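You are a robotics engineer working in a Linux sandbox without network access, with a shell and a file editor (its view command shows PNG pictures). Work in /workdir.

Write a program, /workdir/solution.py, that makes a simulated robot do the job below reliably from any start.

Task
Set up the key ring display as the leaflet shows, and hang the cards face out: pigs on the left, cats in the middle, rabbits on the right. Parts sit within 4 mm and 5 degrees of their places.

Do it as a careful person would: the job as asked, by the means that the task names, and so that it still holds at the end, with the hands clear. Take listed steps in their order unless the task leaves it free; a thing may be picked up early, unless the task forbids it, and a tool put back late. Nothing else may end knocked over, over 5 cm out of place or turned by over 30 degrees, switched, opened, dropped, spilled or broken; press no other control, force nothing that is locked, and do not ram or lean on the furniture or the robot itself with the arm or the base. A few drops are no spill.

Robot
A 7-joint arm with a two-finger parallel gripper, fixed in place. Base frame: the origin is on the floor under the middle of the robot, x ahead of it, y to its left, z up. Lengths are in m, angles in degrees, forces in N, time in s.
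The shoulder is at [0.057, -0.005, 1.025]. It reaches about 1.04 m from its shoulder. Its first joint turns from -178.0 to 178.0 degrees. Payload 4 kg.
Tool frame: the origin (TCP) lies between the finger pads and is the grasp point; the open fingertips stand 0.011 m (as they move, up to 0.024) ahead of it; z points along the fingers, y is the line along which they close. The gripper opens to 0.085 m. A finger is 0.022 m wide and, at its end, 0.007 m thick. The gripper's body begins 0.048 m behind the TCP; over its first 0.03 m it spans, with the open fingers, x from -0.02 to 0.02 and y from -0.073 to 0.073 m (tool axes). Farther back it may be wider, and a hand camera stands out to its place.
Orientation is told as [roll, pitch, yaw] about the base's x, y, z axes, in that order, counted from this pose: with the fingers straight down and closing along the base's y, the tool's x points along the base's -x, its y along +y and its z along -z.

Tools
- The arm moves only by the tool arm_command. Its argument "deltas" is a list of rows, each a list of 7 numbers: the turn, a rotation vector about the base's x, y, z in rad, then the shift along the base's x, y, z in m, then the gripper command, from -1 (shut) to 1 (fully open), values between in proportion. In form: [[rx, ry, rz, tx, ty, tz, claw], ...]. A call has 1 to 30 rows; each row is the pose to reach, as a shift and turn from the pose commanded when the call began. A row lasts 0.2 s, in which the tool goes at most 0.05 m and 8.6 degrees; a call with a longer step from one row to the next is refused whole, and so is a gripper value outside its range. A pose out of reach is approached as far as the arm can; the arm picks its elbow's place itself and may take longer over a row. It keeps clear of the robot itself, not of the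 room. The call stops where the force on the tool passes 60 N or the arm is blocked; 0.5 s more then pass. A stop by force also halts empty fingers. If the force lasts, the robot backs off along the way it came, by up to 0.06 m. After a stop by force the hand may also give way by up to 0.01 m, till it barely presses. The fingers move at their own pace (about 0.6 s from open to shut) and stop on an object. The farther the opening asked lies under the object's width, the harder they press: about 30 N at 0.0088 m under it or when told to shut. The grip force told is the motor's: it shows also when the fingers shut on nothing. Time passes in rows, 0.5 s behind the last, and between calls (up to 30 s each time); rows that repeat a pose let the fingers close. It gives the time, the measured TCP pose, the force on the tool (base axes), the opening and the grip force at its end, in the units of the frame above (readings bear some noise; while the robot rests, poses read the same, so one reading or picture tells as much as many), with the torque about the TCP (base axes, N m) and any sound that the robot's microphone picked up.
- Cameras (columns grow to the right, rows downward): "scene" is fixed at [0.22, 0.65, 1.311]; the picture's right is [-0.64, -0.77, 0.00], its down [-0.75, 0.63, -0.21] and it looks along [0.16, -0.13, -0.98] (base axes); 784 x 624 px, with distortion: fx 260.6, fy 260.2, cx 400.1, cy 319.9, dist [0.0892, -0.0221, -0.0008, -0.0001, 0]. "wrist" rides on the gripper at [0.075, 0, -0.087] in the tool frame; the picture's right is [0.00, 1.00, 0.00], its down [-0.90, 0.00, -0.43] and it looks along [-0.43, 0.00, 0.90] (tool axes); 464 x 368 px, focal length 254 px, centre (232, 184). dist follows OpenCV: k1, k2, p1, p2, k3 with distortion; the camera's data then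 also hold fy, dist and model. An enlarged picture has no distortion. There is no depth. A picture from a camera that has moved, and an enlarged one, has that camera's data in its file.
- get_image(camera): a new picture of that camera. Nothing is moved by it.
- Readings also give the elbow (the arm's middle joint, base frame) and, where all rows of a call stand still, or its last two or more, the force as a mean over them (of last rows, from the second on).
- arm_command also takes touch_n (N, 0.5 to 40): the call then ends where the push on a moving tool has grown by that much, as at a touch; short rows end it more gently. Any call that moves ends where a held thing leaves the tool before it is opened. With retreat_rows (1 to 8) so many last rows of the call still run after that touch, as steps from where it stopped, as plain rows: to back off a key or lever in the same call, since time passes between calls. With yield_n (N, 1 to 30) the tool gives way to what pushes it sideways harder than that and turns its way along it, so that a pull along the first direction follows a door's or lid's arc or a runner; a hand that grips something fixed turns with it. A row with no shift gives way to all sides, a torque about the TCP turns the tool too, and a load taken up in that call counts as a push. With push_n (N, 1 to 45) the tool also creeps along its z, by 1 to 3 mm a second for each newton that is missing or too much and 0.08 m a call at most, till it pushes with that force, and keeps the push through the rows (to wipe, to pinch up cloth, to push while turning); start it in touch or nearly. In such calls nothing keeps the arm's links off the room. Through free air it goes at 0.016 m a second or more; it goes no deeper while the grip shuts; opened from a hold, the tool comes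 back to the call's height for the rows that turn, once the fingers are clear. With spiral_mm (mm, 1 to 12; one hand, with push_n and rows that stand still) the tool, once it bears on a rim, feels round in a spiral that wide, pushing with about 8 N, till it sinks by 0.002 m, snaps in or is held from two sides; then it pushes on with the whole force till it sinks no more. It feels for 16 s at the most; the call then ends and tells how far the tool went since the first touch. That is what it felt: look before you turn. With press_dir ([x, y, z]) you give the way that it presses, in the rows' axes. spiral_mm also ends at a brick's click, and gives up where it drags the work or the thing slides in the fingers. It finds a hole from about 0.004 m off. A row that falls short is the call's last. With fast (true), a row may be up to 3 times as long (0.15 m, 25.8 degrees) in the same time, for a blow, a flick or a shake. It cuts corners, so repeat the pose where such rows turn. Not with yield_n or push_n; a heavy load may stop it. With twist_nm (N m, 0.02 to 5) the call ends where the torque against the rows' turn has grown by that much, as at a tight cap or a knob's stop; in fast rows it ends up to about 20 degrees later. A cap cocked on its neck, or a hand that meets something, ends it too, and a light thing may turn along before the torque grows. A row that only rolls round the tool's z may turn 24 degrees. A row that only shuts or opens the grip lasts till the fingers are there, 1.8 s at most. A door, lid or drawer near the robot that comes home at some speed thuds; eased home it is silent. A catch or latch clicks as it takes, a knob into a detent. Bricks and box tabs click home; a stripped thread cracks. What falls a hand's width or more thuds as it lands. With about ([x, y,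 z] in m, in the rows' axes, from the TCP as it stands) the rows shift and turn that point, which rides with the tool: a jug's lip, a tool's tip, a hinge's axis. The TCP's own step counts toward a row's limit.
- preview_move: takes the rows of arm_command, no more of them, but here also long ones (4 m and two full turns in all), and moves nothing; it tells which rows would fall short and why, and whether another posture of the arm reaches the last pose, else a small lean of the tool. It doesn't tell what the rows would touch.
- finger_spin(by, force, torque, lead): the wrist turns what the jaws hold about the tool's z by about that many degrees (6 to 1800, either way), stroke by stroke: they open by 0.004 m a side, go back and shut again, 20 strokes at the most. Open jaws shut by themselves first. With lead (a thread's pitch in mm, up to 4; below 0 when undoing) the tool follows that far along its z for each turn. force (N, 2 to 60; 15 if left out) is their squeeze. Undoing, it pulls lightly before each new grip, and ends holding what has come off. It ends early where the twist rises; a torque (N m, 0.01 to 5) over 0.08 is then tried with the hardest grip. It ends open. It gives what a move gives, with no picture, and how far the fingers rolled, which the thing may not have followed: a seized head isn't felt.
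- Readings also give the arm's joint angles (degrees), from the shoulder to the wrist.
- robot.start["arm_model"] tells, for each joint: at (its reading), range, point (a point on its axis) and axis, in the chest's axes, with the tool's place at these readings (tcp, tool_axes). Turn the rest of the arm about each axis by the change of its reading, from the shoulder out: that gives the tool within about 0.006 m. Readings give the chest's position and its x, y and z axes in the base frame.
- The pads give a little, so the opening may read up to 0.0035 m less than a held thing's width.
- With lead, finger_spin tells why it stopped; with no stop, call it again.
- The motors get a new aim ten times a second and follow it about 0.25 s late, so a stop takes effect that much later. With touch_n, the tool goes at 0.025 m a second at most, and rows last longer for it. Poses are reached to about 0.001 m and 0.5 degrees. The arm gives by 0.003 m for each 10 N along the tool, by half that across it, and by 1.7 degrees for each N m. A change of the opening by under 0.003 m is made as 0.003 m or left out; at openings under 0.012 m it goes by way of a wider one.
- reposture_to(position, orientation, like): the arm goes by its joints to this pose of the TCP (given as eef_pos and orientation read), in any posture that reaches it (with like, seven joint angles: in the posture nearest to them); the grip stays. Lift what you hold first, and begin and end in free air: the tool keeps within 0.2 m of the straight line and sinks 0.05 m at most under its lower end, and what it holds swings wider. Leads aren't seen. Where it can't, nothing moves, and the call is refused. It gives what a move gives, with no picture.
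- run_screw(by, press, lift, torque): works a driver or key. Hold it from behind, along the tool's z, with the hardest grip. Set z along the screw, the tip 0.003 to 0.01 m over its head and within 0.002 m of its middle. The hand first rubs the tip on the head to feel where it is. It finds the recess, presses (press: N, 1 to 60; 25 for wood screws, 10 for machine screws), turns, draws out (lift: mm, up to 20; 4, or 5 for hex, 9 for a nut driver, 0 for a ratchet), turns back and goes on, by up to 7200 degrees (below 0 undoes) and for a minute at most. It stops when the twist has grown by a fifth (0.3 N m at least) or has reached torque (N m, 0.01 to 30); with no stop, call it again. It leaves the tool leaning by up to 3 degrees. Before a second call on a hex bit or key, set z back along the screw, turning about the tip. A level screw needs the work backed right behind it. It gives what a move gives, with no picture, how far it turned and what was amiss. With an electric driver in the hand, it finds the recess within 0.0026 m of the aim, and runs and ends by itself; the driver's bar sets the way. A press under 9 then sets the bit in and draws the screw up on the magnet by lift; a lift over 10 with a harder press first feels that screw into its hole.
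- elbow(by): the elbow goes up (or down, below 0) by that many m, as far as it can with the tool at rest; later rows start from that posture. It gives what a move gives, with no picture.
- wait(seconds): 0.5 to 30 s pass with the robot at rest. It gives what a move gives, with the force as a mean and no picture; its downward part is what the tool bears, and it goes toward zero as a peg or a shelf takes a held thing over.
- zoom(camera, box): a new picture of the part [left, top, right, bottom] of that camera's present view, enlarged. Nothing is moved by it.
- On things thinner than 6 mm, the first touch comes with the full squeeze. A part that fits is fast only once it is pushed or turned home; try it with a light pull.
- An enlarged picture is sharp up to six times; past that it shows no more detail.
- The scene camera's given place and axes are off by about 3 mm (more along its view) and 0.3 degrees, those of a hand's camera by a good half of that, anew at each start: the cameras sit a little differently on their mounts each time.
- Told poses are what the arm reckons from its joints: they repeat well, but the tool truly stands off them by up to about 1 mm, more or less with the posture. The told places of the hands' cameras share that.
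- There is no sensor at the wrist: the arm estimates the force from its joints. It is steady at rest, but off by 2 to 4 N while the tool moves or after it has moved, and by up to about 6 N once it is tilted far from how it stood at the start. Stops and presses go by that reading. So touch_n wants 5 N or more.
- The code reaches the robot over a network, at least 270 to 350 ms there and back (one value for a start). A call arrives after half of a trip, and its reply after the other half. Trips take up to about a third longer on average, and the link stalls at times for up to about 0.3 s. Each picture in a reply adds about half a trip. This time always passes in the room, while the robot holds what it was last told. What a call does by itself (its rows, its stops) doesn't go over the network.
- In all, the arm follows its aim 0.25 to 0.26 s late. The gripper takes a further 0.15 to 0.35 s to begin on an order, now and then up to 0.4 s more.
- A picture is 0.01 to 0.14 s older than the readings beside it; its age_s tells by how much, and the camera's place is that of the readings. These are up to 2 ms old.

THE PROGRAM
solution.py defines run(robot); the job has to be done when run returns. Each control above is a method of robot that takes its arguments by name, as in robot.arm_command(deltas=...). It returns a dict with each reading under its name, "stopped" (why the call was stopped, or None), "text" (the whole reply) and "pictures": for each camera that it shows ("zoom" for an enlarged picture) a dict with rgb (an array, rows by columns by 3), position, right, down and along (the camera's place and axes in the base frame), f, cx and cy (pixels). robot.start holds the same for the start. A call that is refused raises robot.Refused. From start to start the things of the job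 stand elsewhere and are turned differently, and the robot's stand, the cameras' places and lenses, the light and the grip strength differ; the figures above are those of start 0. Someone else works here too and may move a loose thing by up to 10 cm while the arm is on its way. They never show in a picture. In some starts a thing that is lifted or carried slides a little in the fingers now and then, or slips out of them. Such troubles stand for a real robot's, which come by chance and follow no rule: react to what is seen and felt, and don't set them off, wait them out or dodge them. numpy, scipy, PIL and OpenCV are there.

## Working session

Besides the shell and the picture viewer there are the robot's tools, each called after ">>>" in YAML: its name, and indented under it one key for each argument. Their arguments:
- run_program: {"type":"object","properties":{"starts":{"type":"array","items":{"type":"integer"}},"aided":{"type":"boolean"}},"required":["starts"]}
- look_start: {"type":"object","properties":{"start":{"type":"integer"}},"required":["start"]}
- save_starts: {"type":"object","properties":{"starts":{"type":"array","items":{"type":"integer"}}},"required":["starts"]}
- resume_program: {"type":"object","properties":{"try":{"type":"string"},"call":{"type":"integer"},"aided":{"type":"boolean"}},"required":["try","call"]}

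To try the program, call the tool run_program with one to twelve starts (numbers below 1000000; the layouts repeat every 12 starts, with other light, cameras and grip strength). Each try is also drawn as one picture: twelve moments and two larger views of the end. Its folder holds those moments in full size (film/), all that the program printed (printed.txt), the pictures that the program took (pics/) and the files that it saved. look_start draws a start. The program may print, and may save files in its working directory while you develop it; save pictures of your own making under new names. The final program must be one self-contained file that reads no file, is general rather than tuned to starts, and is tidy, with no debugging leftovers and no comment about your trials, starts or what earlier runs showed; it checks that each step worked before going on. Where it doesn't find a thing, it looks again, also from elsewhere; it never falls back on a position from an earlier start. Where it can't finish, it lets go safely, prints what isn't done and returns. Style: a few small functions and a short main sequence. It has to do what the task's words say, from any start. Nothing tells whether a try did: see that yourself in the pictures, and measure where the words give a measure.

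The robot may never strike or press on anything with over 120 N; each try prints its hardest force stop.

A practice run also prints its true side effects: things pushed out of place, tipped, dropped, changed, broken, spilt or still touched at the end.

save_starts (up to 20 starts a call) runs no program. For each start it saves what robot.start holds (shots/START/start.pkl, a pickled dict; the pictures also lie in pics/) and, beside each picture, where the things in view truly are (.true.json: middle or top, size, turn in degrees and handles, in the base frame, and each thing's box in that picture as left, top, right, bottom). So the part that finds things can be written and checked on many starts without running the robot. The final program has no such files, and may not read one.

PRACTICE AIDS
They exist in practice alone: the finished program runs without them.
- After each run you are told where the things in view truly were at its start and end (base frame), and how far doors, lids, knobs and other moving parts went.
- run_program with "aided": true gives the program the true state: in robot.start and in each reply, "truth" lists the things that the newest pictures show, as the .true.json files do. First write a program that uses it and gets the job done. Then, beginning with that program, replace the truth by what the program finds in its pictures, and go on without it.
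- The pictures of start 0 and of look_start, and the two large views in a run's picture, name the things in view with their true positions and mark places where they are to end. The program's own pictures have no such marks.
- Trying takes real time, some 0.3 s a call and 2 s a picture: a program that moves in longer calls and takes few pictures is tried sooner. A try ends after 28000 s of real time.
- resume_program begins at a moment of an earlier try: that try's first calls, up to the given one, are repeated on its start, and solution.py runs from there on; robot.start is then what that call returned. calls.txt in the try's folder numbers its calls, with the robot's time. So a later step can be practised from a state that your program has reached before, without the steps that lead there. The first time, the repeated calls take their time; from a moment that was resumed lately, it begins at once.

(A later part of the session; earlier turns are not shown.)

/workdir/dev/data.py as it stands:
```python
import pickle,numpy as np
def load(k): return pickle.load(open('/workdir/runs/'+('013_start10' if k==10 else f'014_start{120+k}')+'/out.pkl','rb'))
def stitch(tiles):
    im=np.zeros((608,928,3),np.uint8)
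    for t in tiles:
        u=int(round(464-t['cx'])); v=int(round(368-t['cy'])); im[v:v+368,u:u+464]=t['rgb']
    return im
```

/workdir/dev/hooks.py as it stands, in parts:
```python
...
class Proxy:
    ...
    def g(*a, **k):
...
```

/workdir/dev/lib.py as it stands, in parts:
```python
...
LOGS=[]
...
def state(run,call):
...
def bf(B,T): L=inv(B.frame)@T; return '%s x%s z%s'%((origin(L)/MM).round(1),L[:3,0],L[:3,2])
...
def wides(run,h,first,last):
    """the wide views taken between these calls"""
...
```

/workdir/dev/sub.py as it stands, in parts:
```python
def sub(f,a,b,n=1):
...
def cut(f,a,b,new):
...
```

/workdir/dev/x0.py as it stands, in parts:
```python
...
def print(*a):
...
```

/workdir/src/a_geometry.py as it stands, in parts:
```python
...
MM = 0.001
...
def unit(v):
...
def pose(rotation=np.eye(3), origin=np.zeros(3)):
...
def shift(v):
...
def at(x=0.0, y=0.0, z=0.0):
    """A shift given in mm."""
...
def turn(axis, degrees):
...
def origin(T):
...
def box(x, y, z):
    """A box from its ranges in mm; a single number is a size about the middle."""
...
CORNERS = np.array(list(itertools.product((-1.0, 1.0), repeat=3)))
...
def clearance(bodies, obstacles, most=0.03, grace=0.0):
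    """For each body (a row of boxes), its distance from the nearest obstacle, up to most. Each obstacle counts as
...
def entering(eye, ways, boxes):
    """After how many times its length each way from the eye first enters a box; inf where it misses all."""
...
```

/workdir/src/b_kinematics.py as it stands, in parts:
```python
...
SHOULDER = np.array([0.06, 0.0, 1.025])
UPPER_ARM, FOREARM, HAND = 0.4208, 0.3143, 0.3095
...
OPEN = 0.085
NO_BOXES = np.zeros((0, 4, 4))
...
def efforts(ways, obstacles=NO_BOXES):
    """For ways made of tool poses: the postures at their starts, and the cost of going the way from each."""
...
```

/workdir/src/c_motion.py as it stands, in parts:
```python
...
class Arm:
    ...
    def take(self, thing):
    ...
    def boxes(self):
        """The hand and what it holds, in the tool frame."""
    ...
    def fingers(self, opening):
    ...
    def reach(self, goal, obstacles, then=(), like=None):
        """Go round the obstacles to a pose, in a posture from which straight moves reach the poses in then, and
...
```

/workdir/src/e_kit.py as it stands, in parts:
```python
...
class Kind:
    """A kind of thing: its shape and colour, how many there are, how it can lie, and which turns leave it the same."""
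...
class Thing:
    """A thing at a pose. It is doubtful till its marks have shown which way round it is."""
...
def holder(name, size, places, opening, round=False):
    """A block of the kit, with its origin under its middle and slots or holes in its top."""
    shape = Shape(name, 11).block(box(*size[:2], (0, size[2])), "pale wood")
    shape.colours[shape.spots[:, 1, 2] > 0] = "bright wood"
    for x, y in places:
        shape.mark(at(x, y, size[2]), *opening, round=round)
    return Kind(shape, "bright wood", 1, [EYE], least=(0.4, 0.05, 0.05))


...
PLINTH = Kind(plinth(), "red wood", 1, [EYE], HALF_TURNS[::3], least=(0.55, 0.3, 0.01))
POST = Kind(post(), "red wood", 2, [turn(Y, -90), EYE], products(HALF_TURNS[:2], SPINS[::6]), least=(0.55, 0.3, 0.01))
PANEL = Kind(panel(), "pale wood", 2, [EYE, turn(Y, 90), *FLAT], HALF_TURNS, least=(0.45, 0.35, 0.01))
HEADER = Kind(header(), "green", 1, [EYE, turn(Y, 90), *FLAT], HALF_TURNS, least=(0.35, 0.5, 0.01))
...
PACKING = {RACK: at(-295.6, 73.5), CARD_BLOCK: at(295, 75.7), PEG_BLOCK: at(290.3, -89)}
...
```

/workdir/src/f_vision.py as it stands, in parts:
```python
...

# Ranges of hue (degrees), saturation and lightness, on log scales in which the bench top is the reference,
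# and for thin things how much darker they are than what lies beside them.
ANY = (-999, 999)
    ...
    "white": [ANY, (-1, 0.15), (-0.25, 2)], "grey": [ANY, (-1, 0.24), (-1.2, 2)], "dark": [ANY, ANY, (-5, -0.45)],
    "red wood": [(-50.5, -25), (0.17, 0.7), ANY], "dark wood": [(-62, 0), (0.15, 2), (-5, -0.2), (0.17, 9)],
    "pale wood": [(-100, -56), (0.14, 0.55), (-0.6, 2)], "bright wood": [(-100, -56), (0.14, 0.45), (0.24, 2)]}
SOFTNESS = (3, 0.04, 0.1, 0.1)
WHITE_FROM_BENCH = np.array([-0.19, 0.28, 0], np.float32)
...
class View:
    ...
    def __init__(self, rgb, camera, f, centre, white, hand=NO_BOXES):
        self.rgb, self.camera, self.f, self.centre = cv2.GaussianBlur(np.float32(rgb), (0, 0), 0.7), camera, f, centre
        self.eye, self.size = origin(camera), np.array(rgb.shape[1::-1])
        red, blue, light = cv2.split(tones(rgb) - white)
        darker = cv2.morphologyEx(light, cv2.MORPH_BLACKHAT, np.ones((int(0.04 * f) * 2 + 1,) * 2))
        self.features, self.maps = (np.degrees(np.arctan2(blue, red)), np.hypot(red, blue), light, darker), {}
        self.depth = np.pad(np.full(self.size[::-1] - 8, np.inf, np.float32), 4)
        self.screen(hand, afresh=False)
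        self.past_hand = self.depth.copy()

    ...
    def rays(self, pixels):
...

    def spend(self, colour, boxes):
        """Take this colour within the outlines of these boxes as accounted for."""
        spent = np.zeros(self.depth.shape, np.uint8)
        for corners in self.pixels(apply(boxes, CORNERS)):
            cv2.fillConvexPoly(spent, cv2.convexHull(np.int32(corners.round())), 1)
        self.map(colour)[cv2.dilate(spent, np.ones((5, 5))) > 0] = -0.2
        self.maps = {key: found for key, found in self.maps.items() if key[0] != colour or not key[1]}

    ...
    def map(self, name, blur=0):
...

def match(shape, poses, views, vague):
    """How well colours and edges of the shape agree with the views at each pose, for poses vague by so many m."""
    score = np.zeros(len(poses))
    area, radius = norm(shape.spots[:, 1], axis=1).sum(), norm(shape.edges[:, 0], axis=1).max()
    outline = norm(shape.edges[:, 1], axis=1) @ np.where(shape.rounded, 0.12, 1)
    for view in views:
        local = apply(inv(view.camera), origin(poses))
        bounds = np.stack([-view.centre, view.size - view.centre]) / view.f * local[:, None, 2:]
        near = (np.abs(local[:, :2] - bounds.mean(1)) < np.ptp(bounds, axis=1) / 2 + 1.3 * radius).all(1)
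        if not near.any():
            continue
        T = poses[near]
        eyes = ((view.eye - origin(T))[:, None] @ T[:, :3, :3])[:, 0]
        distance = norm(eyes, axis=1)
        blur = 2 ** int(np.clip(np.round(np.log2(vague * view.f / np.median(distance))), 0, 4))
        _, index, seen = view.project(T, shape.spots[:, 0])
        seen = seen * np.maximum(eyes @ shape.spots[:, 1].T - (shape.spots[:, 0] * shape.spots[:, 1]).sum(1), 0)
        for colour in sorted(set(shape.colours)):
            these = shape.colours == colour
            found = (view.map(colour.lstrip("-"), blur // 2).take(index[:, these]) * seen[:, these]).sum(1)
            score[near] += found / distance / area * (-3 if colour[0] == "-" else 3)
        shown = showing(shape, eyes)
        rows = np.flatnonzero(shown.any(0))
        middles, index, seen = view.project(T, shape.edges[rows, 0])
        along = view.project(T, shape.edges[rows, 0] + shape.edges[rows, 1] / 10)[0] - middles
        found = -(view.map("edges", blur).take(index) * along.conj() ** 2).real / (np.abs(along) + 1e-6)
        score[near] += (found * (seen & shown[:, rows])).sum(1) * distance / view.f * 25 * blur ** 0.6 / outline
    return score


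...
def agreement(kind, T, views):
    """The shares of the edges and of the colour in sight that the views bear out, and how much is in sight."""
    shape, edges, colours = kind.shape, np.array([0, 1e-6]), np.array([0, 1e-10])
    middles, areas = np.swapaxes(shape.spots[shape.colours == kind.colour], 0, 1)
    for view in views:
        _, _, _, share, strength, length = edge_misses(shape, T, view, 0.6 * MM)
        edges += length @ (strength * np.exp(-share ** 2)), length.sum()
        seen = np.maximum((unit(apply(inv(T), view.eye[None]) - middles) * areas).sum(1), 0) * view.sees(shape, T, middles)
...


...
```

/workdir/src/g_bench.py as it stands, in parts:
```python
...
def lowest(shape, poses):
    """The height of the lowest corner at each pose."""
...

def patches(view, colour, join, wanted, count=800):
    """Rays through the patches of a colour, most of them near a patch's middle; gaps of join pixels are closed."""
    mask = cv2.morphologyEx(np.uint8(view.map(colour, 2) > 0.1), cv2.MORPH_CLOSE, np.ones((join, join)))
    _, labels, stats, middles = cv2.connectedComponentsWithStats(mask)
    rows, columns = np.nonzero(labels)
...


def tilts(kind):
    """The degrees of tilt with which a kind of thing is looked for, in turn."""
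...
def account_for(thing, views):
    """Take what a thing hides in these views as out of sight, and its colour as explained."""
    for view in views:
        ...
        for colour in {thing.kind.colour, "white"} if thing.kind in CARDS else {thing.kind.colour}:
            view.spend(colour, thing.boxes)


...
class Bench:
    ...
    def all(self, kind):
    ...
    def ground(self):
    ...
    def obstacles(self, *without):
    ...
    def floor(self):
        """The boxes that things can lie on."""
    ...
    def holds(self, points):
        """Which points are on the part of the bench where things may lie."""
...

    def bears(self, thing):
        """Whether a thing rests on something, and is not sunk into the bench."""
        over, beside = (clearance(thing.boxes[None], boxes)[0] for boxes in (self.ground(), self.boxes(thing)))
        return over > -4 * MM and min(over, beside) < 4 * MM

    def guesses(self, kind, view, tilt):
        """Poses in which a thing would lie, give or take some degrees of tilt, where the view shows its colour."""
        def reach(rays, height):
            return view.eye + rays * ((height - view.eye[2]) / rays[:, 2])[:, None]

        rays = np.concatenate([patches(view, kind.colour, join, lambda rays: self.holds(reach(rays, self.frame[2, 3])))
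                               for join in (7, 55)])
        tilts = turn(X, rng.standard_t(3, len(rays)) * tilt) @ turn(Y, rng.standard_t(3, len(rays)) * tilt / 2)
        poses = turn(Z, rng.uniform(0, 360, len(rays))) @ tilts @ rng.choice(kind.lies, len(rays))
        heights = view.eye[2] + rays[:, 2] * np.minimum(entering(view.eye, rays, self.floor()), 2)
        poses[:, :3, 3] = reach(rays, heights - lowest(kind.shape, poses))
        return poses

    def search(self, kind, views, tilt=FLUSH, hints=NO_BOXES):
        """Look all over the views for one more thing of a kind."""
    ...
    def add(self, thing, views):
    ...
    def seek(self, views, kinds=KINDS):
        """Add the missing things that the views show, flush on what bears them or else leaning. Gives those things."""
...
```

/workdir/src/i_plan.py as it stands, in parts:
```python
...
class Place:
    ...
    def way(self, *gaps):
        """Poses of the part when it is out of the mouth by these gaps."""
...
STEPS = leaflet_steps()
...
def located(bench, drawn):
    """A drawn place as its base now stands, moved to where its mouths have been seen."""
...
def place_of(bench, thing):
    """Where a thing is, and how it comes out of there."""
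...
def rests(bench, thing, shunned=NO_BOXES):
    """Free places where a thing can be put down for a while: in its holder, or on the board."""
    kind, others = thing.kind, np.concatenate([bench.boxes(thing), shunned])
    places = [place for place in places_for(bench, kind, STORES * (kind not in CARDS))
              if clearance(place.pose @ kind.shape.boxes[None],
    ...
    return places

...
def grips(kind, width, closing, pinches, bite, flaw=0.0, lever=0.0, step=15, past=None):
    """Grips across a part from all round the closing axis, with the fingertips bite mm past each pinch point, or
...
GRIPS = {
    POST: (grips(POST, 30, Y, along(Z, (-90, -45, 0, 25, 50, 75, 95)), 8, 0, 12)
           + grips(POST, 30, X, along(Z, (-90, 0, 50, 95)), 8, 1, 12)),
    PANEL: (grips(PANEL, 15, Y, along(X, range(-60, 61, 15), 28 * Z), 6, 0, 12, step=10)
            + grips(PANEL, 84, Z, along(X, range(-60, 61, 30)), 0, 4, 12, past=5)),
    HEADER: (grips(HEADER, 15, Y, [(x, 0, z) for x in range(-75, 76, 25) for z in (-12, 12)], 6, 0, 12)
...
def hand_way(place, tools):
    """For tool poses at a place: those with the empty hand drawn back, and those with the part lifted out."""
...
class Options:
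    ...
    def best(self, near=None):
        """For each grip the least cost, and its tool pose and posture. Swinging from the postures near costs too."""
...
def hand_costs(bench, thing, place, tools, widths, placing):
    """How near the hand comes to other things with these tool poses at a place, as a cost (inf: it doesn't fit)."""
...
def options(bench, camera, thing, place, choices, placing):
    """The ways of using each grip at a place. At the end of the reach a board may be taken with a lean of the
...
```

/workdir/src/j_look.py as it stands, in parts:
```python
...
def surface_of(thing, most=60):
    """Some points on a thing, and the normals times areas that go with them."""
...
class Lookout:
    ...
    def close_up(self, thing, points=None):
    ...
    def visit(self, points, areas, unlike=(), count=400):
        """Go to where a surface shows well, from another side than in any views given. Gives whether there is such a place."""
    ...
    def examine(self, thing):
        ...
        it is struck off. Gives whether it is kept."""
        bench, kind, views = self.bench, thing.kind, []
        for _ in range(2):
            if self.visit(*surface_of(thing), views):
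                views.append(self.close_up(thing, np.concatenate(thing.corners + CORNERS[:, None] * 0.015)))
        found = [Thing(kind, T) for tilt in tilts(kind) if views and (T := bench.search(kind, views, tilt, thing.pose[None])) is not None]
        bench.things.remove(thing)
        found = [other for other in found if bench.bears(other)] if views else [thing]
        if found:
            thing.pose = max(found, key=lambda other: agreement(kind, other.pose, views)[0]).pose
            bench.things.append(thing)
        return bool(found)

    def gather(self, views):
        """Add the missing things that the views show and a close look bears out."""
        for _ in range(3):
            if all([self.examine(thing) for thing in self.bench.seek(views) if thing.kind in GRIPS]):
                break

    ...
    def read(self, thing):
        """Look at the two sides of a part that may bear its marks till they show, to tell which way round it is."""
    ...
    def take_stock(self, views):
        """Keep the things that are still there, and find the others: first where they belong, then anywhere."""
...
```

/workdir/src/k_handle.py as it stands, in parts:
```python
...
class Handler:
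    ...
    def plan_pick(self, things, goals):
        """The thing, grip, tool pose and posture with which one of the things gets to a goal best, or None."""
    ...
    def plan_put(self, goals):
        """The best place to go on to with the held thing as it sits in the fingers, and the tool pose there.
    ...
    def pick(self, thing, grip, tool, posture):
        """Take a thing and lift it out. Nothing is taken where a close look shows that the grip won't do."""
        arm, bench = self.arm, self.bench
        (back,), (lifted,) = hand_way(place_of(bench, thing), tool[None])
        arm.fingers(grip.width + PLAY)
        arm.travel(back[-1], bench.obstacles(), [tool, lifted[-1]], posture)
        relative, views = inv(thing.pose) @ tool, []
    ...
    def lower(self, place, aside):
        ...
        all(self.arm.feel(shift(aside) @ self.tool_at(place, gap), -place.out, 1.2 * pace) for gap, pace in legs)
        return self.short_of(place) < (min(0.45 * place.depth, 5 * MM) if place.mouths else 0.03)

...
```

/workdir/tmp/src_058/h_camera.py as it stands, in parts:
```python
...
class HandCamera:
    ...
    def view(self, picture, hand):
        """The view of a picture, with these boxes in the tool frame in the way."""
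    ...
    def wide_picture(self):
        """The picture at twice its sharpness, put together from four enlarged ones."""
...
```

```bash
cd /workdir; export OMP_NUM_THREADS=1 OPENBLAS_NUM_THREADS=1; cat dev/sub.py; cat > tmp/e1.py <<'E'
exec(open('/workdir/dev/sub.py').read())
sub('f','''# Ranges of hue (degrees), saturation and lightness, on log scales in which the bench top is the reference,
# and for thin things how much darker they are than what lies beside them.''','''# Ranges of hue (degrees), saturation and lightness, on log scales in which the bench top is the reference; of how much
# darker a thin thing is than what lies beside it; and of the hue without the red that shade adds to it.''')
sub('f','''    "red wood": [(-50.5, -25), (0.17, 0.7), ANY], "dark wood": [(-62, 0), (0.15, 2), (-5, -0.2), (0.17, 9)],
    "pale wood": [(-100, -56), (0.14, 0.55), (-0.6, 2)], "bright wood": [(-100, -56), (0.14, 0.45), (0.24, 2)]}
SOFTNESS = (3, 0.04, 0.1, 0.1)''','''    "red wood": [(-99, -25), (0.17, 0.7), ANY, ANY, (-52, 0)], "pale wood": [(-100, -56), (0.1, 0.45), (0.24, 2)],
    "dark wood": [(-62, 0), (0.15, 2), (-5, -0.2), (0.17, 9)]}
SOFTNESS = (3, 0.04, 0.1, 0.1, 3)
PLAIN_WOODS = ("red wood", "pale wood")''')
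sub('f','''        self.features, self.maps = (np.degrees(np.arctan2(blue, red)), np.hypot(red, blue), light, darker), {}
''','''        hue = np.degrees(np.arctan2(blue, red))
        self.features, self.maps = (hue, np.hypot(red, blue), light, darker, hue + 10 * np.clip(light, -0.5, 0.2)), {}
''')
sub('f','''    def spend(self, colour, boxes):
        """Take this colour within the outlines of these boxes as accounted for."""''','''    def spend(self, colour, boxes, left=-0.2):
        """Take this colour within the outlines of these boxes as accounted for, but for what is left."""''')
sub('f','''        self.map(colour)[cv2.dilate(spent, np.ones((5, 5))) > 0] = -0.2
''','''        np.minimum(self.map(colour), left, self.map(colour), where=cv2.dilate(spent, np.ones((5, 5))) > 0)
''') if 0 else None
sub('f','''        self.map(colour)[cv2.dilate(spent, np.ones((5, 5))) > 0] = -0.2
''','''        np.minimum(self.map(colour), left, out=self.map(colour), where=cv2.dilate(spent, np.ones((5, 5))) > 0)
''')
sub('f','''def match(shape, poses, views, vague):''','''def telling(shape, poses):
    """Which spots show their colour at each pose: plain wood looks like the bench, except where it faces up."""
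    return (poses[:, 2, :3] @ unit(shape.spots[:, 1]).T > 0.6) | ~np.isin(shape.colours, PLAIN_WOODS)


def match(shape, poses, views, vague):''')
sub('f','''        seen = seen * np.maximum(eyes @ shape.spots[:, 1].T - (shape.spots[:, 0] * shape.spots[:, 1]).sum(1), 0)
''','''        seen = (seen & telling(shape, T)) * np.maximum(eyes @ shape.spots[:, 1].T - np.prod(shape.spots, 1).sum(1), 0)
''')
sub('f','''shape.spots[shape.colours == kind.colour], 0, 1)''','''shape.spots[(shape.colours == kind.colour) & telling(shape, T[None])[0]], 0, 1)''')
sub('e','''    shape.colours[shape.spots[:, 1, 2] > 0] = "bright wood"
''','')
sub('e','Kind(shape, "bright wood", 1','Kind(shape, "pale wood", 1')
sub('e','HALF_TURNS, least=(0.45, 0.35, 0.01))','HALF_TURNS, least=(0.45, 0.1, 0.01))')
sub('g','''def patches(view, colour, join, wanted, count=800):
    """Rays through the patches of a colour, most of them near a patch's middle; gaps of join pixels are closed."""
    mask = cv2.morphologyEx(np.uint8(view.map(colour, 2) > 0.1), cv2.MORPH_CLOSE, np.ones((join, join)))''','''def patches(view, colour, least, join, wanted, count=800):
    """Rays through the patches of a colour, most of them near a patch's middle; gaps of join pixels are closed."""
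    mask = cv2.morphologyEx(np.uint8(view.map(colour, 2) > least), cv2.MORPH_CLOSE, np.ones((join, join)))''')
sub('g','''    """Take what a thing hides in these views as out of sight, and its colour as explained."""''','''    """Take what a thing hides in these views as out of sight, and its colour as explained; on a holder, that colour
    may still be a panel's."""''')
sub('g','view.spend(colour, thing.boxes)','view.spend(colour, thing.boxes, 0.08 if thing.kind in PACKING else -0.2)')
sub('g','''        rays = np.concatenate([patches(view, kind.colour, join, lambda rays: self.holds(reach(rays, self.frame[2, 3])))
                               for join in (7, 55)])''','''        rays = np.concatenate([patches(view, kind.colour, *rule, lambda rays: self.holds(reach(rays, self.frame[2, 3])))
                               for rule in ((0.1, 7), (0.05, 55))])''')
sub('g','''        heights = view.eye[2] + rays[:, 2] * np.minimum(entering(view.eye, rays, self.floor()), 2)
        poses[:, :3, 3] = reach(rays, heights - lowest(kind.shape, poses))
''','''        heights = view.eye[2] + rays[:, 2] * np.minimum(entering(view.eye, rays, self.floor()), 2)
        lifts = -lowest(kind.shape, poses)
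        tops = lifts * (kind in (POST, PANEL))
        poses[:, :3, 3] = reach(rays, heights + lifts + tops) - tops[:, None] * Z
''')
E
python tmp/e1.py
cat > tmp/s4.py <<'E'
exec(open('/workdir/dev/lib.py').read())
import os
h=state('059_start33',251); B=h.bench
known=[t for t in B.things if not (t.kind is PANEL and abs(origin(inv(B.frame)@t.pose)[0]-.28)<.05)]
for n in range(4):
    V=wides('059_start33',h,211,245)[:3]; B.things=[]
    for t in known: B.add(t,V)
    t0=time.time(); LOGS.clear(); new=B.seek(V); print([bf(B,t.pose) for t in new],[l[1] for l in LOGS],round(time.time()-t0,1))
for s in (13,15,16,17,19,22,23,33):
    run=f'058_start{s}'; c=min(int(f[:-4]) for f in os.listdir(f'/workdir/runs/{run}/state'))
    h=state(run,c); B=h.bench; V=wides(run,h,0,c); old=B.things; B.things=[]
    h.eyes.gather=lambda V: B.seek(V)
    t0=time.time(); LOGS.clear(); h.eyes.take_stock(V); t1=time.time()-t0
    off=[min(norm(origin(t.pose)-origin(u.pose)) for u in old if u.kind is t.kind)/MM if any(u.kind is t.kind for u in old) else -1 for t in B.things]
    print(s,len(old),len(B.things),'%.0fs'%t1,[(t.kind.shape.name,round(o)) for t,o in zip(B.things,off) if abs(o)>3 or o<0],[(l[0],l[1][:2]) for l in LOGS if l[0] in('panel','post')])
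    V=wides(run,h,0,c); B.things=[]
    for t in old:
        if t.kind not in (POST,PLINTH): B.add(t,V)
    new=B.seek(V,[PLINTH,POST]); print('   seek',[(t.kind.shape.name,round(min(norm(origin(t.pose)-origin(u.pose)) for u in old if u.kind is t.kind)/MM)) for t in new])
E
python tmp/s4.py
```

```text
def sub(f,a,b,n=1):
    f='/workdir/'+f if '/' in f else __import__('glob').glob(f'/workdir/src/{f[0]}_*.py')[0]
    s=open(f).read(); assert a in s,(f,a); open(f,'w').write(s.replace(a,b,n))
def cut(f,a,b,new):
    f='/workdir/'+f if '/' in f else __import__('glob').glob(f'/workdir/src/{f[0]}_*.py')[0]
    s=open(f).read(); i=s.index(a); j=s.index(b,i) if b else len(s); open(f,'w').write(s[:i]+new+s[j:])
['[-214.7  -91.    41.2] x[-0.99 -0.14 -0.  ] z[ 0. -0. -1.]'] [array([0.76, 1.  , 1.38])] 1.2
['[-215.4  -90.6   42.5] x[-0.99 -0.14  0.  ] z[-0.  0. -1.]'] [array([0.63, 0.89, 1.55]), array([0.8 , 1.  , 1.38])] 0.9
['[-214.7  -91.    41.3] x[-0.99 -0.14 -0.  ] z[ 0. -0. -1.]'] [array([0.76, 1.  , 1.38])] 0.9
['[-215.   -91.1   42. ] x[-0.99 -0.14  0.  ] z[-0. -0. -1.]'] [array([0.67, 0.89, 1.46]), array([0.76, 1.  , 1.38])] 0.9Traceback (most recent call last):
  File "/workdir/tmp/s4.py", line 13, in <module>
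    t0=time.time(); LOGS.clear(); h.eyes.take_stock(V); t1=time.time()-t0
                                  ~~~~~~~~~~~~~~~~~^^^
  File "/workdir/src/j_look.py", line 324, in take_stock
    bench.find(kind, np.array([place.rest for place in places_for(bench, kind, STEPS)]), views, slack(kind, 3))
    ~~~~~~~~~~^^^^^^^^^^^^^^^^^^^^^^^^^^^^^^^^^^^^^^^^^^^^^^^^^^^^^^^^^^^^^^^^^^^^^^^^^^^^^^^^^^^^^^^^^^^^^^^^^
  File "/workdir/src/g_bench.py", line 191, in find
    for start in starts[np.argsort(-match(kind.shape, starts, views, 2 * MM))]:
                                    ~~~~~^^^^^^^^^^^^^^^^^^^^^^^^^^^^^^^^^^^
  File "/workdir/src/f_vision.py", line 116, in match
    local = apply(inv(view.camera), origin(poses))
                                    ~~~~~~^^^^^^^
  File "/workdir/src/a_geometry.py", line 77, in origin
    return T[..., :3, 3]
           ~^^^^^^^^^^^^
IndexError: too many indices for array: array is 1-dimensional, but 2 were indexed
```

```bash
cd /workdir; export OMP_NUM_THREADS=1 OPENBLAS_NUM_THREADS=1; sed -i 's/old=B.things; B.things=\[\]/old=B.things; B.things=[]; B.placed={}/; s/for n in range(4)/for n in range(0)/' tmp/s4.py; python tmp/s4.py
```

```text
13 24 24 10s [('leaflet', 8)] [('panel', array([0.7, 1. ])), ('panel', array([0.7, 1. ])), ('post', array([0.69, 0.84])), ('post', array([0.72, 0.6 ]))]
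   seek [('plinth', 0), ('post', 5), ('post', 8)]
15 24 24 9s [('leaflet', 6)] [('panel', array([0.78, 1.  ])), ('panel', array([0.84, 1.  ])), ('post', array([0.87, 0.81])), ('post', array([0.89, 0.65]))]
   seek [('plinth', 0), ('post', 5), ('post', 2)]
16 24 24 11s [] [('panel', array([0.82, 0.87])), ('panel', array([0.78, 1.  ])), ('post', array([0.75, 0.58])), ('post', array([0.74, 0.69]))]
   seek [('plinth', 0), ('post', 2), ('post', 7)]
17 24 24 8s [] [('panel', array([0.73, 1.  ])), ('panel', array([0.75, 1.  ])), ('post', array([0.81, 0.63])), ('post', array([0.83, 0.38]))]
   seek [('plinth', 0), ('post', 4), ('post', 2)]
19 24 24 8s [] [('panel', array([0.84, 1.  ])), ('panel', array([0.86, 1.  ])), ('post', array([0.82, 0.79])), ('post', array([0.83, 0.68]))]
   seek [('plinth', 0), ('post', 6), ('post', 1)]
22 24 24 9s [] [('panel', array([0.85, 1.  ])), ('panel', array([0.87, 1.  ])), ('post', array([0.85, 0.72])), ('post', array([0.85, 0.81]))]
   seek [('plinth', 0), ('post', 5), ('post', 3)]
23 24 24 8s [] [('panel', array([0.79, 1.  ])), ('panel', array([0.77, 1.  ])), ('post', array([0.78, 0.53])), ('post', array([0.8 , 0.38]))]
   seek [('plinth', 0), ('post', 1), ('post', 3)]
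33 24 24 5s [('leaflet', 8), ('post', 4)] [('panel', array([0.82, 1.  ])), ('panel', array([0.88, 1.  ])), ('post', array([0.84, 0.33])), ('post', array([0.83, 0.28])), ('post', array([0.85, 0.33]))]
   seek [('plinth', 0), ('post', 3)]
```

```bash
cd /workdir; export OMP_NUM_THREADS=1 OPENBLAS_NUM_THREADS=1; cat > tmp/e1.py <<'E'
exec(open('/workdir/dev/sub.py').read())
sub('f','np.clip(light, -0.5, 0.2)','np.clip(light, -0.35, 0.2)')
sub('e','SPINS[::6]), least=(0.55, 0.3, 0.01))','SPINS[::6]), least=(0.55, 0.15, 0.01))')
sub('g','''    def bears(self, thing):
        """Whether a thing rests on something, and is not sunk into the bench."""
        over, beside = (clearance(thing.boxes[None], boxes)[0] for boxes in (self.ground(), self.boxes(thing)))
        return over > -4 * MM and min(over, beside) < 4 * MM
''','''    def bears(self, thing):
        """Whether a thing rests on something, and is not sunk into the bench."""
        over, beside = (clearance(thing.boxes[None], boxes)[0] for boxes in (self.ground(), self.boxes(thing)))
        return over > -4 * MM and min(over, beside) < 4 * MM

    def credit(self, thing, views):
        """By how much the views bear a thing out better than they must; one that cuts into others needs more."""
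        cuts = clearance(thing.boxes[None], self.boxes(thing))[0] < -4 * MM
        return agreement(thing.kind, thing.pose, views)[0] - (0.72 if cuts else 0.55) - (not self.bears(thing))
''')
cut('j','''        bench, kind, views = self.bench, thing.kind, []
        for _ in range(2):''','    def gather','''        bench, kind, views = self.bench, thing.kind, []
        for _ in range(2):
            if self.visit(*surface_of(thing), views):
                views.append(self.close_up(thing, np.concatenate(thing.corners + CORNERS[:, None] * 0.015)))
        if not views:
            return True
        bench.things.remove(thing)
        for other in bench.things:
            account_for(other, views)
        found = [Thing(kind, T) for tilt in tilts(kind) if (T := bench.search(kind, views, tilt, thing.pose[None])) is not None]
        credits = [bench.credit(other, views) for other in found]
        if max(credits, default=0) > 0:
            thing.pose = found[np.argmax(credits)].pose
            bench.things.append(thing)
        return thing in bench.things

''')
sub('j','''        arm, bench = self.arm, self.bench
        pictures = [self.camera.wide_picture() for middle''','''        arm, bench = self.arm, self.bench
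        if not arm.held:
            arm.fingers(OPEN)
        pictures = [self.camera.wide_picture() for middle''')
E
python tmp/e1.py; cat src/c_motion.py
```

```text
# ---------------------------------------------------------------- moving the arm

FLIP = np.diag([-1.0, 1, -1])
BERTH = 25 * MM


def between(first, last, degrees=3):
    """Postures along the straight way in joint space."""
    return np.linspace(first, last, int(np.abs(last - first).max() / degrees) + 2)


def swings_wide(first, last):
    """Whether the tool strays too far from the straight line for one reposture."""
    way = origin(links(between(first, last))[2])
    aside = norm(way - np.linspace(way[0], way[-1], len(way)), axis=1).max()
    return aside > 0.12 or way[:, 2].min() < min(way[0, 2], way[-1, 2]) - 0.03


def off_line(points, ends):
    """The ways to these points from the nearest points on the line between two ends."""
    line = ends[1] - ends[0]
    return points - ends[0] - np.clip((points - ends[0]) @ line / (line @ line + 1e-9), 0, 1)[:, None] * line


def reined(joints, ends, rein):
    """Postures like these with the TCP within rein of the line between two ends."""
    for _ in range(4):
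        points = origin(links(joints[:, None] + np.eye(8, 7, -1))[2])
        off = off_line(points[:, 0], ends)
        excess = unit(off) * np.clip(norm(off, axis=1, keepdims=True) - rein, 0, 0.15)
        joints = joints - (excess[:, None] @ np.linalg.pinv(points[:, 1:] - points[:, :1], 0.02))[:, 0]
    return joints


class Arm:
    """The robot with its last readings, the opening asked of its fingers, and what it holds at which pose in the tool."""

    def __init__(self, robot):
        self.robot, self.asked, self.gripped, self.held, self.hold = robot, OPEN, 0, None, EYE
        self.note(robot.start)

    def take(self, thing):
        self.held, self.hold = thing, inv(self.tool) @ thing.pose

    def boxes(self):
        """The hand and what it holds, in the tool frame."""
        return np.concatenate([hand_boxes(self.width), self.hold @ self.held.kind.shape.boxes if self.held else NO_BOXES])

    def screens(self):
        """What of the hand and its load hides things from its camera, in the tool frame."""
        return np.concatenate([hand_screens(self.width), self.hold @ self.held.kind.shape.screens if self.held else NO_BOXES])

    def locate(self, tool):
        self.tool = tool
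        if self.held:
            self.held.pose = tool @ self.hold

    def note(self, reply):
        rotation = Rotation.from_euler("xyz", reply["orientation"], degrees=True).as_matrix()
        self.locate(pose(rotation @ FLIP, reply["eef_pos"]))
        self.joints, self.width, self.reply = np.array(reply["joint angles"]), reply["width"], reply
        if self.held and self.width < self.gripped - 3.5 * MM:
            self.held.lost, self.held = True, None
            raise Slipped("a thing slipped out of the fingers")
        return reply["stopped"]

    def rows(self, steps, openings=None, **options):
        openings = np.full(len(steps), self.asked) if openings is None else openings
        self.asked, claws = openings[-1], np.clip(2 * np.array(openings) / OPEN - 1, -1, 1)
        return self.note(self.robot.arm_command(deltas=np.column_stack([steps, claws]).tolist(), **options))

    def fingers(self, opening):
        self.rows(np.zeros((4, 6)), [opening] * 4)

    def follow(self, poses, **options):
        """Go through these poses, one a row. Gives the reason if the move was stopped."""
        last = self.tool
        for first in range(0, len(poses), 30):
            part = poses[first:first + 30]
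            stopped, last = self.rows(step_between(last, part), **options), part[-1]
            if stopped:
                return stopped

    def line(self, goal, pace=0.025, **options):
        return self.follow(straight(self.tool, goal, pace), **options)

    def go(self, goal, pace=0.025):
        """Go straight through free air, and make sure of having arrived."""
        for _ in range(2):
            if self.line(goal, pace):
                raise Trouble("the arm met something")
            distance, angle = apart(self.tool, goal)
            if distance < 1.5 * MM and angle < 1:
                return
        if distance > 3 * MM or angle > 2:
            raise Trouble("the arm fell short of a pose")

    def feel(self, goal, way, pace, force=6):
        """Come to the goal along a direction, unless something is in the way: a touch that is felt twice in the
        same spot. Gives whether the way was free."""
        left = np.inf
        for _ in range(5):
            before, left = left, (origin(goal) - origin(self.tool)) @ way
            if before - left < MM or before < np.inf and left < 3 * MM:
                break
            if not self.follow(straight(shift(-left * way) @ goal, goal, pace), touch_n=force):
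                return True
            pace = min(pace, 2 * MM)
        return False

    def bodies(self, joints):
        return np.concatenate([links(joints)[2][:, None] @ self.boxes(), arm_boxes(joints)], 1)

    def stops(self, goal, obstacles, rein):
        """Free postures round the way to a goal, those with the least detour first."""
        ends = np.array([self.joints, goal])
        stops = ends[0] + np.clip(rng.uniform(-0.3, 1.3, (300, 1)), 0, 1) * (goal - ends[0])
        stops += rng.normal(size=(300, 7)) * rng.uniform(3, 35, (300, 1)) * [0.5, 0.7, 0.5, 0.7, 0.7, 0.7, 0.7]
        stops = reined(stops, origin(links(ends)[2]), 0.6 * rein)
        stops = stops[(np.abs(stops) < JOINT_LIMITS).all(1) & (stops[:, 3] > 10)]
        stops = stops[clearance(self.bodies(stops), obstacles) > BERTH]
        detour = sum(norm(stops - end, axis=1) + 400 * apart(links(stops)[2], links(end)[2])[0] for end in ends)
        return stops[np.argsort(detour)]

    def route(self, goal, obstacles, rein):
        """Postures from here to the goal with free straight ways between them, or None. The ways keep a berth from
        each obstacle as wide as their ends do, keep the TCP within rein of the straight line, and shun the posture
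        with both shoulder and wrist stretched straight."""
        ends = np.array([self.joints, goal])
        bodies, bent = self.bodies(ends), min(np.hypot(ends[:, 1], ends[:, 5]).min(), 25) - 3
        grace, line = [BERTH - clearance(bodies, [obstacle], BERTH).min() for obstacle in obstacles], origin(links(ends)[2])

        def free(joints):
            return (np.hypot(joints[:, 1], joints[:, 5]).min() > bent
                    and norm(off_line(origin(links(joints[::2])[2]), line), axis=1).max() < rein
                    and clearance(self.bodies(joints), obstacles, BERTH, grace).min() > BERTH - 3 * MM)

        def joined(ways, stop):
            """The first of these ways, or one that ends near the stop, led on to the stop; None if none is free."""
            near = sorted(ways[1:], key=lambda way: norm(way[-1] - stop) + 15 * len(way))
            return next((way + [stop] for way in ways[:1] + near[:2] if free(between(way[-1], stop))), None)

        leaving, arriving = [[self.joints]], [[goal]]
        if clearance(bodies[1:], obstacles)[0] < 5 * MM:
            return None
        if joined(leaving, goal):
            return [goal]
        for _ in range(3):
            for stop in self.stops(goal, obstacles, rein)[::2]:
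                out, back = joined(leaving, stop), joined(arriving, stop)
                if out and back:
                    return out[1:] + back[-2::-1]
                leaving, arriving = leaving + [out] * bool(out), arriving + [back] * bool(back)

    def reposture(self, joints, splits=3):
        """Go by the joints, in halves where the way is too curved for one go."""
        if not (splits and swings_wide(self.joints, joints)):
            tool = links(joints)[2]
            with warnings.catch_warnings():
                warnings.simplefilter("ignore")
                angles = Rotation.from_matrix(tool[:3, :3] @ FLIP).as_euler("xyz", degrees=True)
            try:
                if self.note(self.robot.reposture_to(position=origin(tool).tolist(), orientation=angles.tolist(),
                                                     like=joints.tolist())):
                    raise Trouble("the arm met something on its way")
                return True
            except self.robot.Refused:
                splits = min(splits, 2)
        return splits and self.reposture((self.joints + joints) / 2, splits - 1) and self.reposture(joints, splits - 1)

    def clear_of(self, tool, obstacles):
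        """A pose with room all round, as near to this one as a straight way out leads."""
        ways = unit(np.array([Z, -tool[:3, 2], Z - tool[:3, 2], *(rng.normal(size=(30, 3)) + Z - tool[:3, 2])]))
        lengths = np.arange(13) * 0.01
        tools = (shift(ways[:, None] * lengths[:, None]) @ tool).reshape(-1, 1, 4, 4)
        room = clearance(tools @ self.boxes(), obstacles, 1.5 * BERTH).reshape(len(ways), -1)
        if room[0, 0] > BERTH:
            return tool
        worth = room - 0.1 * lengths - 0.004 * np.minimum(efforts(tools)[1].min(1), 99).reshape(room.shape)
        worth[np.minimum.accumulate(room, 1) < room[0, 0] - MM] = -np.inf
        return tool if worth.max() < worth[0, 0] + 3 * MM else tools[worth.argmax(), 0]

    def leave(self, obstacles):
        if (outside := self.clear_of(self.tool, obstacles)) is not self.tool:
            self.line(outside, 0.012)

    def reach(self, goal, obstacles, then=(), like=None):
        """Go round the obstacles to a pose, in a posture from which straight moves reach the poses in then, and
        like the one given. What the hand holds is carried near the straight line. Gives whether there is a way."""
        self.leave(obstacles)
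        reins = [(0.09, 2), (0.18, 2), (0.3, 3)] * bool(self.held) + [(2.0, 5)]
        for entry, (rein, count) in itertools.product((self.clear_of(goal, obstacles), goal), reins):
            (joints,), (cost,) = efforts(np.array([[entry, goal, *then]]), obstacles)
            cost += swing(joints, self.joints if like is None else like)
            for best in np.argsort(cost)[:min(count, np.isfinite(cost).sum())]:
                stops = self.route(reaching(entry, joints[best]), np.concatenate([obstacles, STAND]), rein)
                if stops and all(self.reposture(stop) for stop in stops):
                    if entry is not goal:
                        self.go(goal, 0.012)
                    return True
        return False

    def travel(self, goal, obstacles, then=(), like=None):
        if not self.reach(goal, obstacles, then, like):
            raise Trouble("the arm found no way")
```

```bash
cd /workdir; export OMP_NUM_THREADS=1 OPENBLAS_NUM_THREADS=1; cat > tmp/e1.py <<'E'
exec(open('/workdir/dev/sub.py').read())
sub('k','if place.mouths else 0.03)','if place.mouths else 0.01)')
sub('i','''    kind, others = thing.kind, np.concatenate([bench.boxes(thing), shunned])
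''','''    shunned = np.concatenate([shunned, [shift(origin(tool)) @ box(40, 40, (-100, 0)) for tool in bench.failures[-2:]] or NO_BOXES])
    kind, others = thing.kind, np.concatenate([bench.boxes(thing), shunned])
''')
E
python tmp/e1.py; ls runs/059_start33/state | sort -n | tr '\n' ' '; cat > tmp/q.py <<'E'
exec(open('/workdir/dev/lib.py').read())
for call in (314,423):
    h=state('059_start33',call); B=h.bench
    B.things=[t for t in B.things if not (t.kind is PANEL and origin(inv(B.frame)@t.pose)[0]>.2)]
    for t in B.all(PANEL): print(bf(B,t.pose),t.doubtful)
    t=[t for t in B.all(PANEL) if origin(inv(B.frame)@t.pose)[2]<.02][0]
    G=GRIPS[PANEL]; w=options(B,h.camera,t,place_of(B,t),G,False); c=w.best()[0]
    print('pick',[(round(G[k].width/MM),(origin(G[k].pose)/MM).round(),G[k].pose[:3,2],round(c[k],1)) for k in np.argsort(c)[:6] if np.isfinite(c[k])],np.isfinite(c).sum())
    R=rests(B,t); print(len(R))
    for p in R:
        a=options(B,h.camera,t,p,G,True).best()[0]
        print(bf(B,p.pose),'common',round((a+c).min(),1),'84:',round(min(x for x,g in zip(a,G) if g.width>.05),1),'15:',round(min(x for x,g in zip(a,G) if g.width<.05),1))
E
python tmp/q.py
```

```text
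251.pkl 254.pkl 266.pkl 273.pkl 281.pkl 314.pkl 435.pkl 465.pkl 503.pkl 533.pkl 550.pkl 573.pkl 575.pkl 582.pkl 610.pkl 613.pkl 619.pkl [-194.2 -120.1    7.5] x[0.91 0.42 0.  ] z[ 0.42 -0.91  0.  ] True
pick [(84, array([0., 6., 0.]), array([-0., -1.,  0.]), np.float64(2.6)), (84, array([0., 6., 0.]), array([-0., -1.,  0.]), np.float64(2.7)), (84, array([3., 9., 0.]), array([-0.26, -0.97,  0.  ]), np.float64(2.7)), (84, array([3., 9., 0.]), array([-0.26, -0.97,  0.  ]), np.float64(2.7)), (84, array([ 6., 10.,  0.]), array([-0.5 , -0.87,  0.  ]), np.float64(2.7)), (84, array([-30.,   6.,   0.]), array([-0., -1.,  0.]), np.float64(2.8))] 55
14
[-294.9   73.4   48.8] x[1. 0. 0.] z[0. 0. 1.] common inf 84: inf 15: 1.4
[-294.9   73.4   48.8] x[-1. -0.  0.] z[0. 0. 1.] common inf 84: inf 15: 1.4
[-295.1  128.4   48.8] x[1. 0. 0.] z[0. 0. 1.] common inf 84: inf 15: 1.8
[-295.1  128.4   48.8] x[-1. -0.  0.] z[0. 0. 1.] common inf 84: inf 15: 1.8
[-239.9   73.6  109.8] x[ 0.  0. -1.] z[1. 0. 0.] common inf 84: 2.3 15: inf
[-239.9   73.6  109.8] x[ 0.  0. -1.] z[-1. -0. -0.] common 5.7 84: 2.3 15: inf
[-239.9   73.6  109.8] x[-0. -0.  1.] z[-1. -0. -0.] common inf 84: 2.3 15: inf
[-239.9   73.6  109.8] x[-0.  0.  1.] z[1. 0. 0.] common 5.3 84: 2.3 15: inf
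[-240.1  128.6  109.8] x[ 0.  0. -1.] z[1. 0. 0.] common inf 84: 2.4 15: inf
[-240.1  128.6  109.8] x[ 0.  0. -1.] z[-1. -0. -0.] common 5.7 84: 2.4 15: inf
[-240.1  128.6  109.8] x[-0. -0.  1.] z[-1. -0. -0.] common inf 84: 2.4 15: inf
[-240.1  128.6  109.8] x[-0.  0.  1.] z[1. 0. 0.] common 5.3 84: 2.4 15: inf
[ -75. -130.   42.] x[1. 0. 0.] z[0. 0. 1.] common inf 84: inf 15: 0.3
[ -75. -130.   42.] x[-1.  0.  0.] z[0. 0. 1.] common inf 84: inf 15: 0.3Traceback (most recent call last):
  File "/workdir/tmp/q.py", line 3, in <module>
    h=state('059_start33',call); B=h.bench
  File "<string>", line 77, in state
IndexError: list index out of range
```

```bash
cd /workdir; export OMP_NUM_THREADS=1 OPENBLAS_NUM_THREADS=1; cat > tmp/q.py <<'E'
exec(open('/workdir/dev/lib.py').read())
h=state('059_start33',314); B=h.bench
B.things=[t for t in B.things if not (t.kind is PANEL and origin(inv(B.frame)@t.pose)[0]>.2)]
t=[t for t in B.all(PANEL) if origin(inv(B.frame)@t.pose)[2]<.02][0]
G=[g for g in GRIPS[PANEL] if g.width<.05]; print(len(G))
print(sorted({round(np.degrees(np.arctan2(g.pose[0,2],-g.pose[2,2]))) for g in G}))
R=rests(B,t)
for p in R[4:6]:
    tools=np.array([p.pose@g.pose for g in G]); ok=(norm(origin(tools @ shift(-HAND * Z)) - SHOULDER, axis=1) < 0.731); dn=tools[:,2,2]<0.1
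    hc=hand_costs(B,t,p,tools,np.array([g.width for g in G]),True)
    ends=np.concatenate([way[:, [-1, 0]] for way in hand_way(p, tools)], 1)
    e=efforts(ends,B.obstacles(t))[1].min(1); e0=efforts(ends)[1].min(1)
    print(ok.sum(),dn.sum(),(ok&dn).sum(),np.isfinite(hc[ok&dn]).sum(),np.isfinite(e[ok&dn]).sum(),np.isfinite(e0[ok&dn]).sum())
print(origin(inv(B.frame)@shift(SHOULDER)))
E
python tmp/q.py; sed -n 1,101p src/b_kinematics.py | grep -n "def efforts" -A32
```

```text
162
[-40, -30, -20, -10, 0, 10, 20, 30, 40]
154 90 90 0 28 90
0 90 0 0 0 0
[ 0.25 -0.51  0.28]
76:def efforts(ways, obstacles=NO_BOXES):
77-    """For ways made of tool poses: the postures at their starts, and the cost of going the way from each."""
78-    joints, strain = postures(ways.reshape(-1, 4, 4))
79-    joints, strain = joints.reshape(*ways.shape[:2], -1, 7), strain.reshape(*ways.shape[:2], -1)
80-    jumps = np.abs(np.diff(joints, axis=1)).max((1, 3), initial=0)
81-    cost = strain.max(1) + 0.02 * np.maximum(jumps - 45, 0)
82-    bodies = arm_boxes(np.swapaxes(joints, 1, 2)[np.isfinite(cost)]).reshape(-1, 2 * ways.shape[1], 4, 4)
83-    room = clearance(bodies, np.concatenate([obstacles, STAND]), 0.02)
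84-    cost[np.isfinite(cost)] += np.where(room < 0.01, np.inf, 50 * (0.02 - room))
85-    return joints[:, 0], cost
86-
87-
88-def swing(joints, others):
89-    """How wide the hand swings between postures: widest where the wrist flips over."""
90-    return np.abs(joints - others) @ [0, 0, 0.003, 0, 0.004, 0.01, 0.001]
91-
92-
93-def reaching(tool, joints):
94-    """The joint angles near the given ones that reach this pose exactly."""
95-    for _ in range(3):
96-        tools = links(joints + np.eye(8, 7, -1))[2]
97-        slopes = step_between(tools[0], tools[1:]).T
98-        joints = joints + np.linalg.lstsq(slopes, step_between(tools[0], tool), rcond=0.01)[0]
99-    return joints
100-
101-
```

```bash
cd /workdir; export OMP_NUM_THREADS=1 OPENBLAS_NUM_THREADS=1; cat > tmp/e1.py <<'E'
exec(open('/workdir/dev/sub.py').read())
sub('i','''            + grips(PANEL, 84, Z,''','''            + grips(PANEL, 15, Y, itertools.product((-84, 84), [0], (-22, 22)), 6, 1.5, 12)
            + grips(PANEL, 84, Z,''')
E
python tmp/e1.py; cat > tmp/q.py <<'E'
exec(open('/workdir/dev/lib.py').read())
h=state('059_start33',314); B=h.bench; print(len(GRIPS[PANEL]))
B.things=[t for t in B.things if not (t.kind is PANEL and origin(inv(B.frame)@t.pose)[0]>.2)]
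t=[t for t in B.all(PANEL) if origin(inv(B.frame)@t.pose)[2]<.02][0]
goal=located(B,STEPS[3])
def chain(T):
    t.pose=T; t.doubtful=False; h.arm.held=None
    for i in range(5):
        t0=time.time(); p=h.plan_pick([t],[goal])
        if not p: print('  NO PLAN'); return
        _,g,tool,j=p; h.arm.joints=j; h.arm.tool=tool; h.arm.width=h.width=g.width; h.arm.take(t)
        pl,tool=h.plan_put([goal]); print('  grip',round(g.width/MM),(origin(g.pose)/MM).round(),g.pose[:3,2],'->',bf(B,pl.pose),'%.1fs'%(time.time()-t0))
        h.arm.held=None; t.pose=pl.pose
        if pl is goal: return
for T in (t.pose,B.frame@at(-280,-100,7.5)@turn(Z,20)@turn(X,-90),B.frame@at(-214,-91,42)@turn(Z,8)@turn(X,180),B.frame@at(-214,-91,42)@turn(Z,188),B.frame@at(-20,-90,7.5)@turn(Z,80)@turn(X,90)):
    print(bf(B,T)); chain(T)
E
python tmp/q.py
```

```text
406
[-194.2 -120.1    7.5] x[0.91 0.42 0.  ] z[ 0.42 -0.91  0.  ]
  grip 84 [ 8. 11.  0.] [-0.71 -0.71  0.  ] -> [-239.9   73.6  109.8] x[-0.  0.  1.] z[1. 0. 0.] 1.1s
  grip 15 [99.  0. 31.] [-0.87  0.   -0.5 ] -> [ -75. -130.   42.] x[1. 0. 0.] z[0. 0. 1.] 1.1s
  grip 15 [-9.  0. 45.] [-0.34  0.   -0.94] -> [-0.7 45.4 70.8] x[ 1.   -0.02  0.  ] z[0. 0. 1.] 0.4s
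[-280.  -100.     7.5] x[0.94 0.34 0.  ] z[-0.34  0.94  0.  ]
  grip 84 [27. -9.  0.] [0.26 0.97 0.  ] -> [-239.9   73.6  109.8] x[ 0.  0. -1.] z[1. 0. 0.] 1.1s
  grip 15 [-99.   0.  31.] [ 0.87  0.   -0.5 ] -> [ -75. -130.   42.] x[-1.  0.  0.] z[0. 0. 1.] 1.1s
  grip 15 [ 3.  0. 46.] [-0.17  0.   -0.98] -> [-0.7 45.4 70.8] x[ 1.   -0.02  0.  ] z[0. 0. 1.] 0.2s
[-214.  -91.   42.] x[0.99 0.14 0.  ] z[ 0. -0. -1.]
  grip 15 [ 99.   0. -31.] [-0.87  0.    0.5 ] -> [-239.9   73.6  109.8] x[-0. -0.  1.] z[-1. -0. -0.] 1.1s
  grip 84 [-30.  -6.   0.] [0. 1. 0.] -> [-239.9   73.6  109.8] x[ 0.  0. -1.] z[1. 0. 0.] 1.2s
  grip 15 [-99.   0.  31.] [ 0.87  0.   -0.5 ] -> [ -75. -130.   42.] x[-1.  0.  0.] z[0. 0. 1.] 1.1s
  grip 15 [ 3.  0. 46.] [-0.17  0.   -0.98] -> [-0.7 45.4 70.8] x[ 1.   -0.02  0.  ] z[0. 0. 1.] 0.2s
[-214.  -91.   42.] x[-0.99 -0.14  0.  ] z[0. 0. 1.]
  grip 15 [ 3.  0. 46.] [-0.17  0.   -0.98] -> [-0.7 45.4 70.8] x[ 1.   -0.02  0.  ] z[0. 0. 1.] 0.2s
[-20.  -90.    7.5] x[0.17 0.98 0.  ] z[ 0.98 -0.17  0.  ]
  grip 84 [3. 9. 0.] [-0.26 -0.97  0.  ] -> [-239.9   73.6  109.8] x[-0.  0.  1.] z[1. 0. 0.] 1.0s
  grip 15 [99.  0. 31.] [-0.87  0.   -0.5 ] -> [ -75. -130.   42.] x[1. 0. 0.] z[0. 0. 1.] 1.1s
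  grip 15 [-9.  0. 45.] [-0.34  0.   -0.94] -> [-0.7 45.4 70.8] x[ 1.   -0.02  0.  ] z[0. 0. 1.] 0.3s
```

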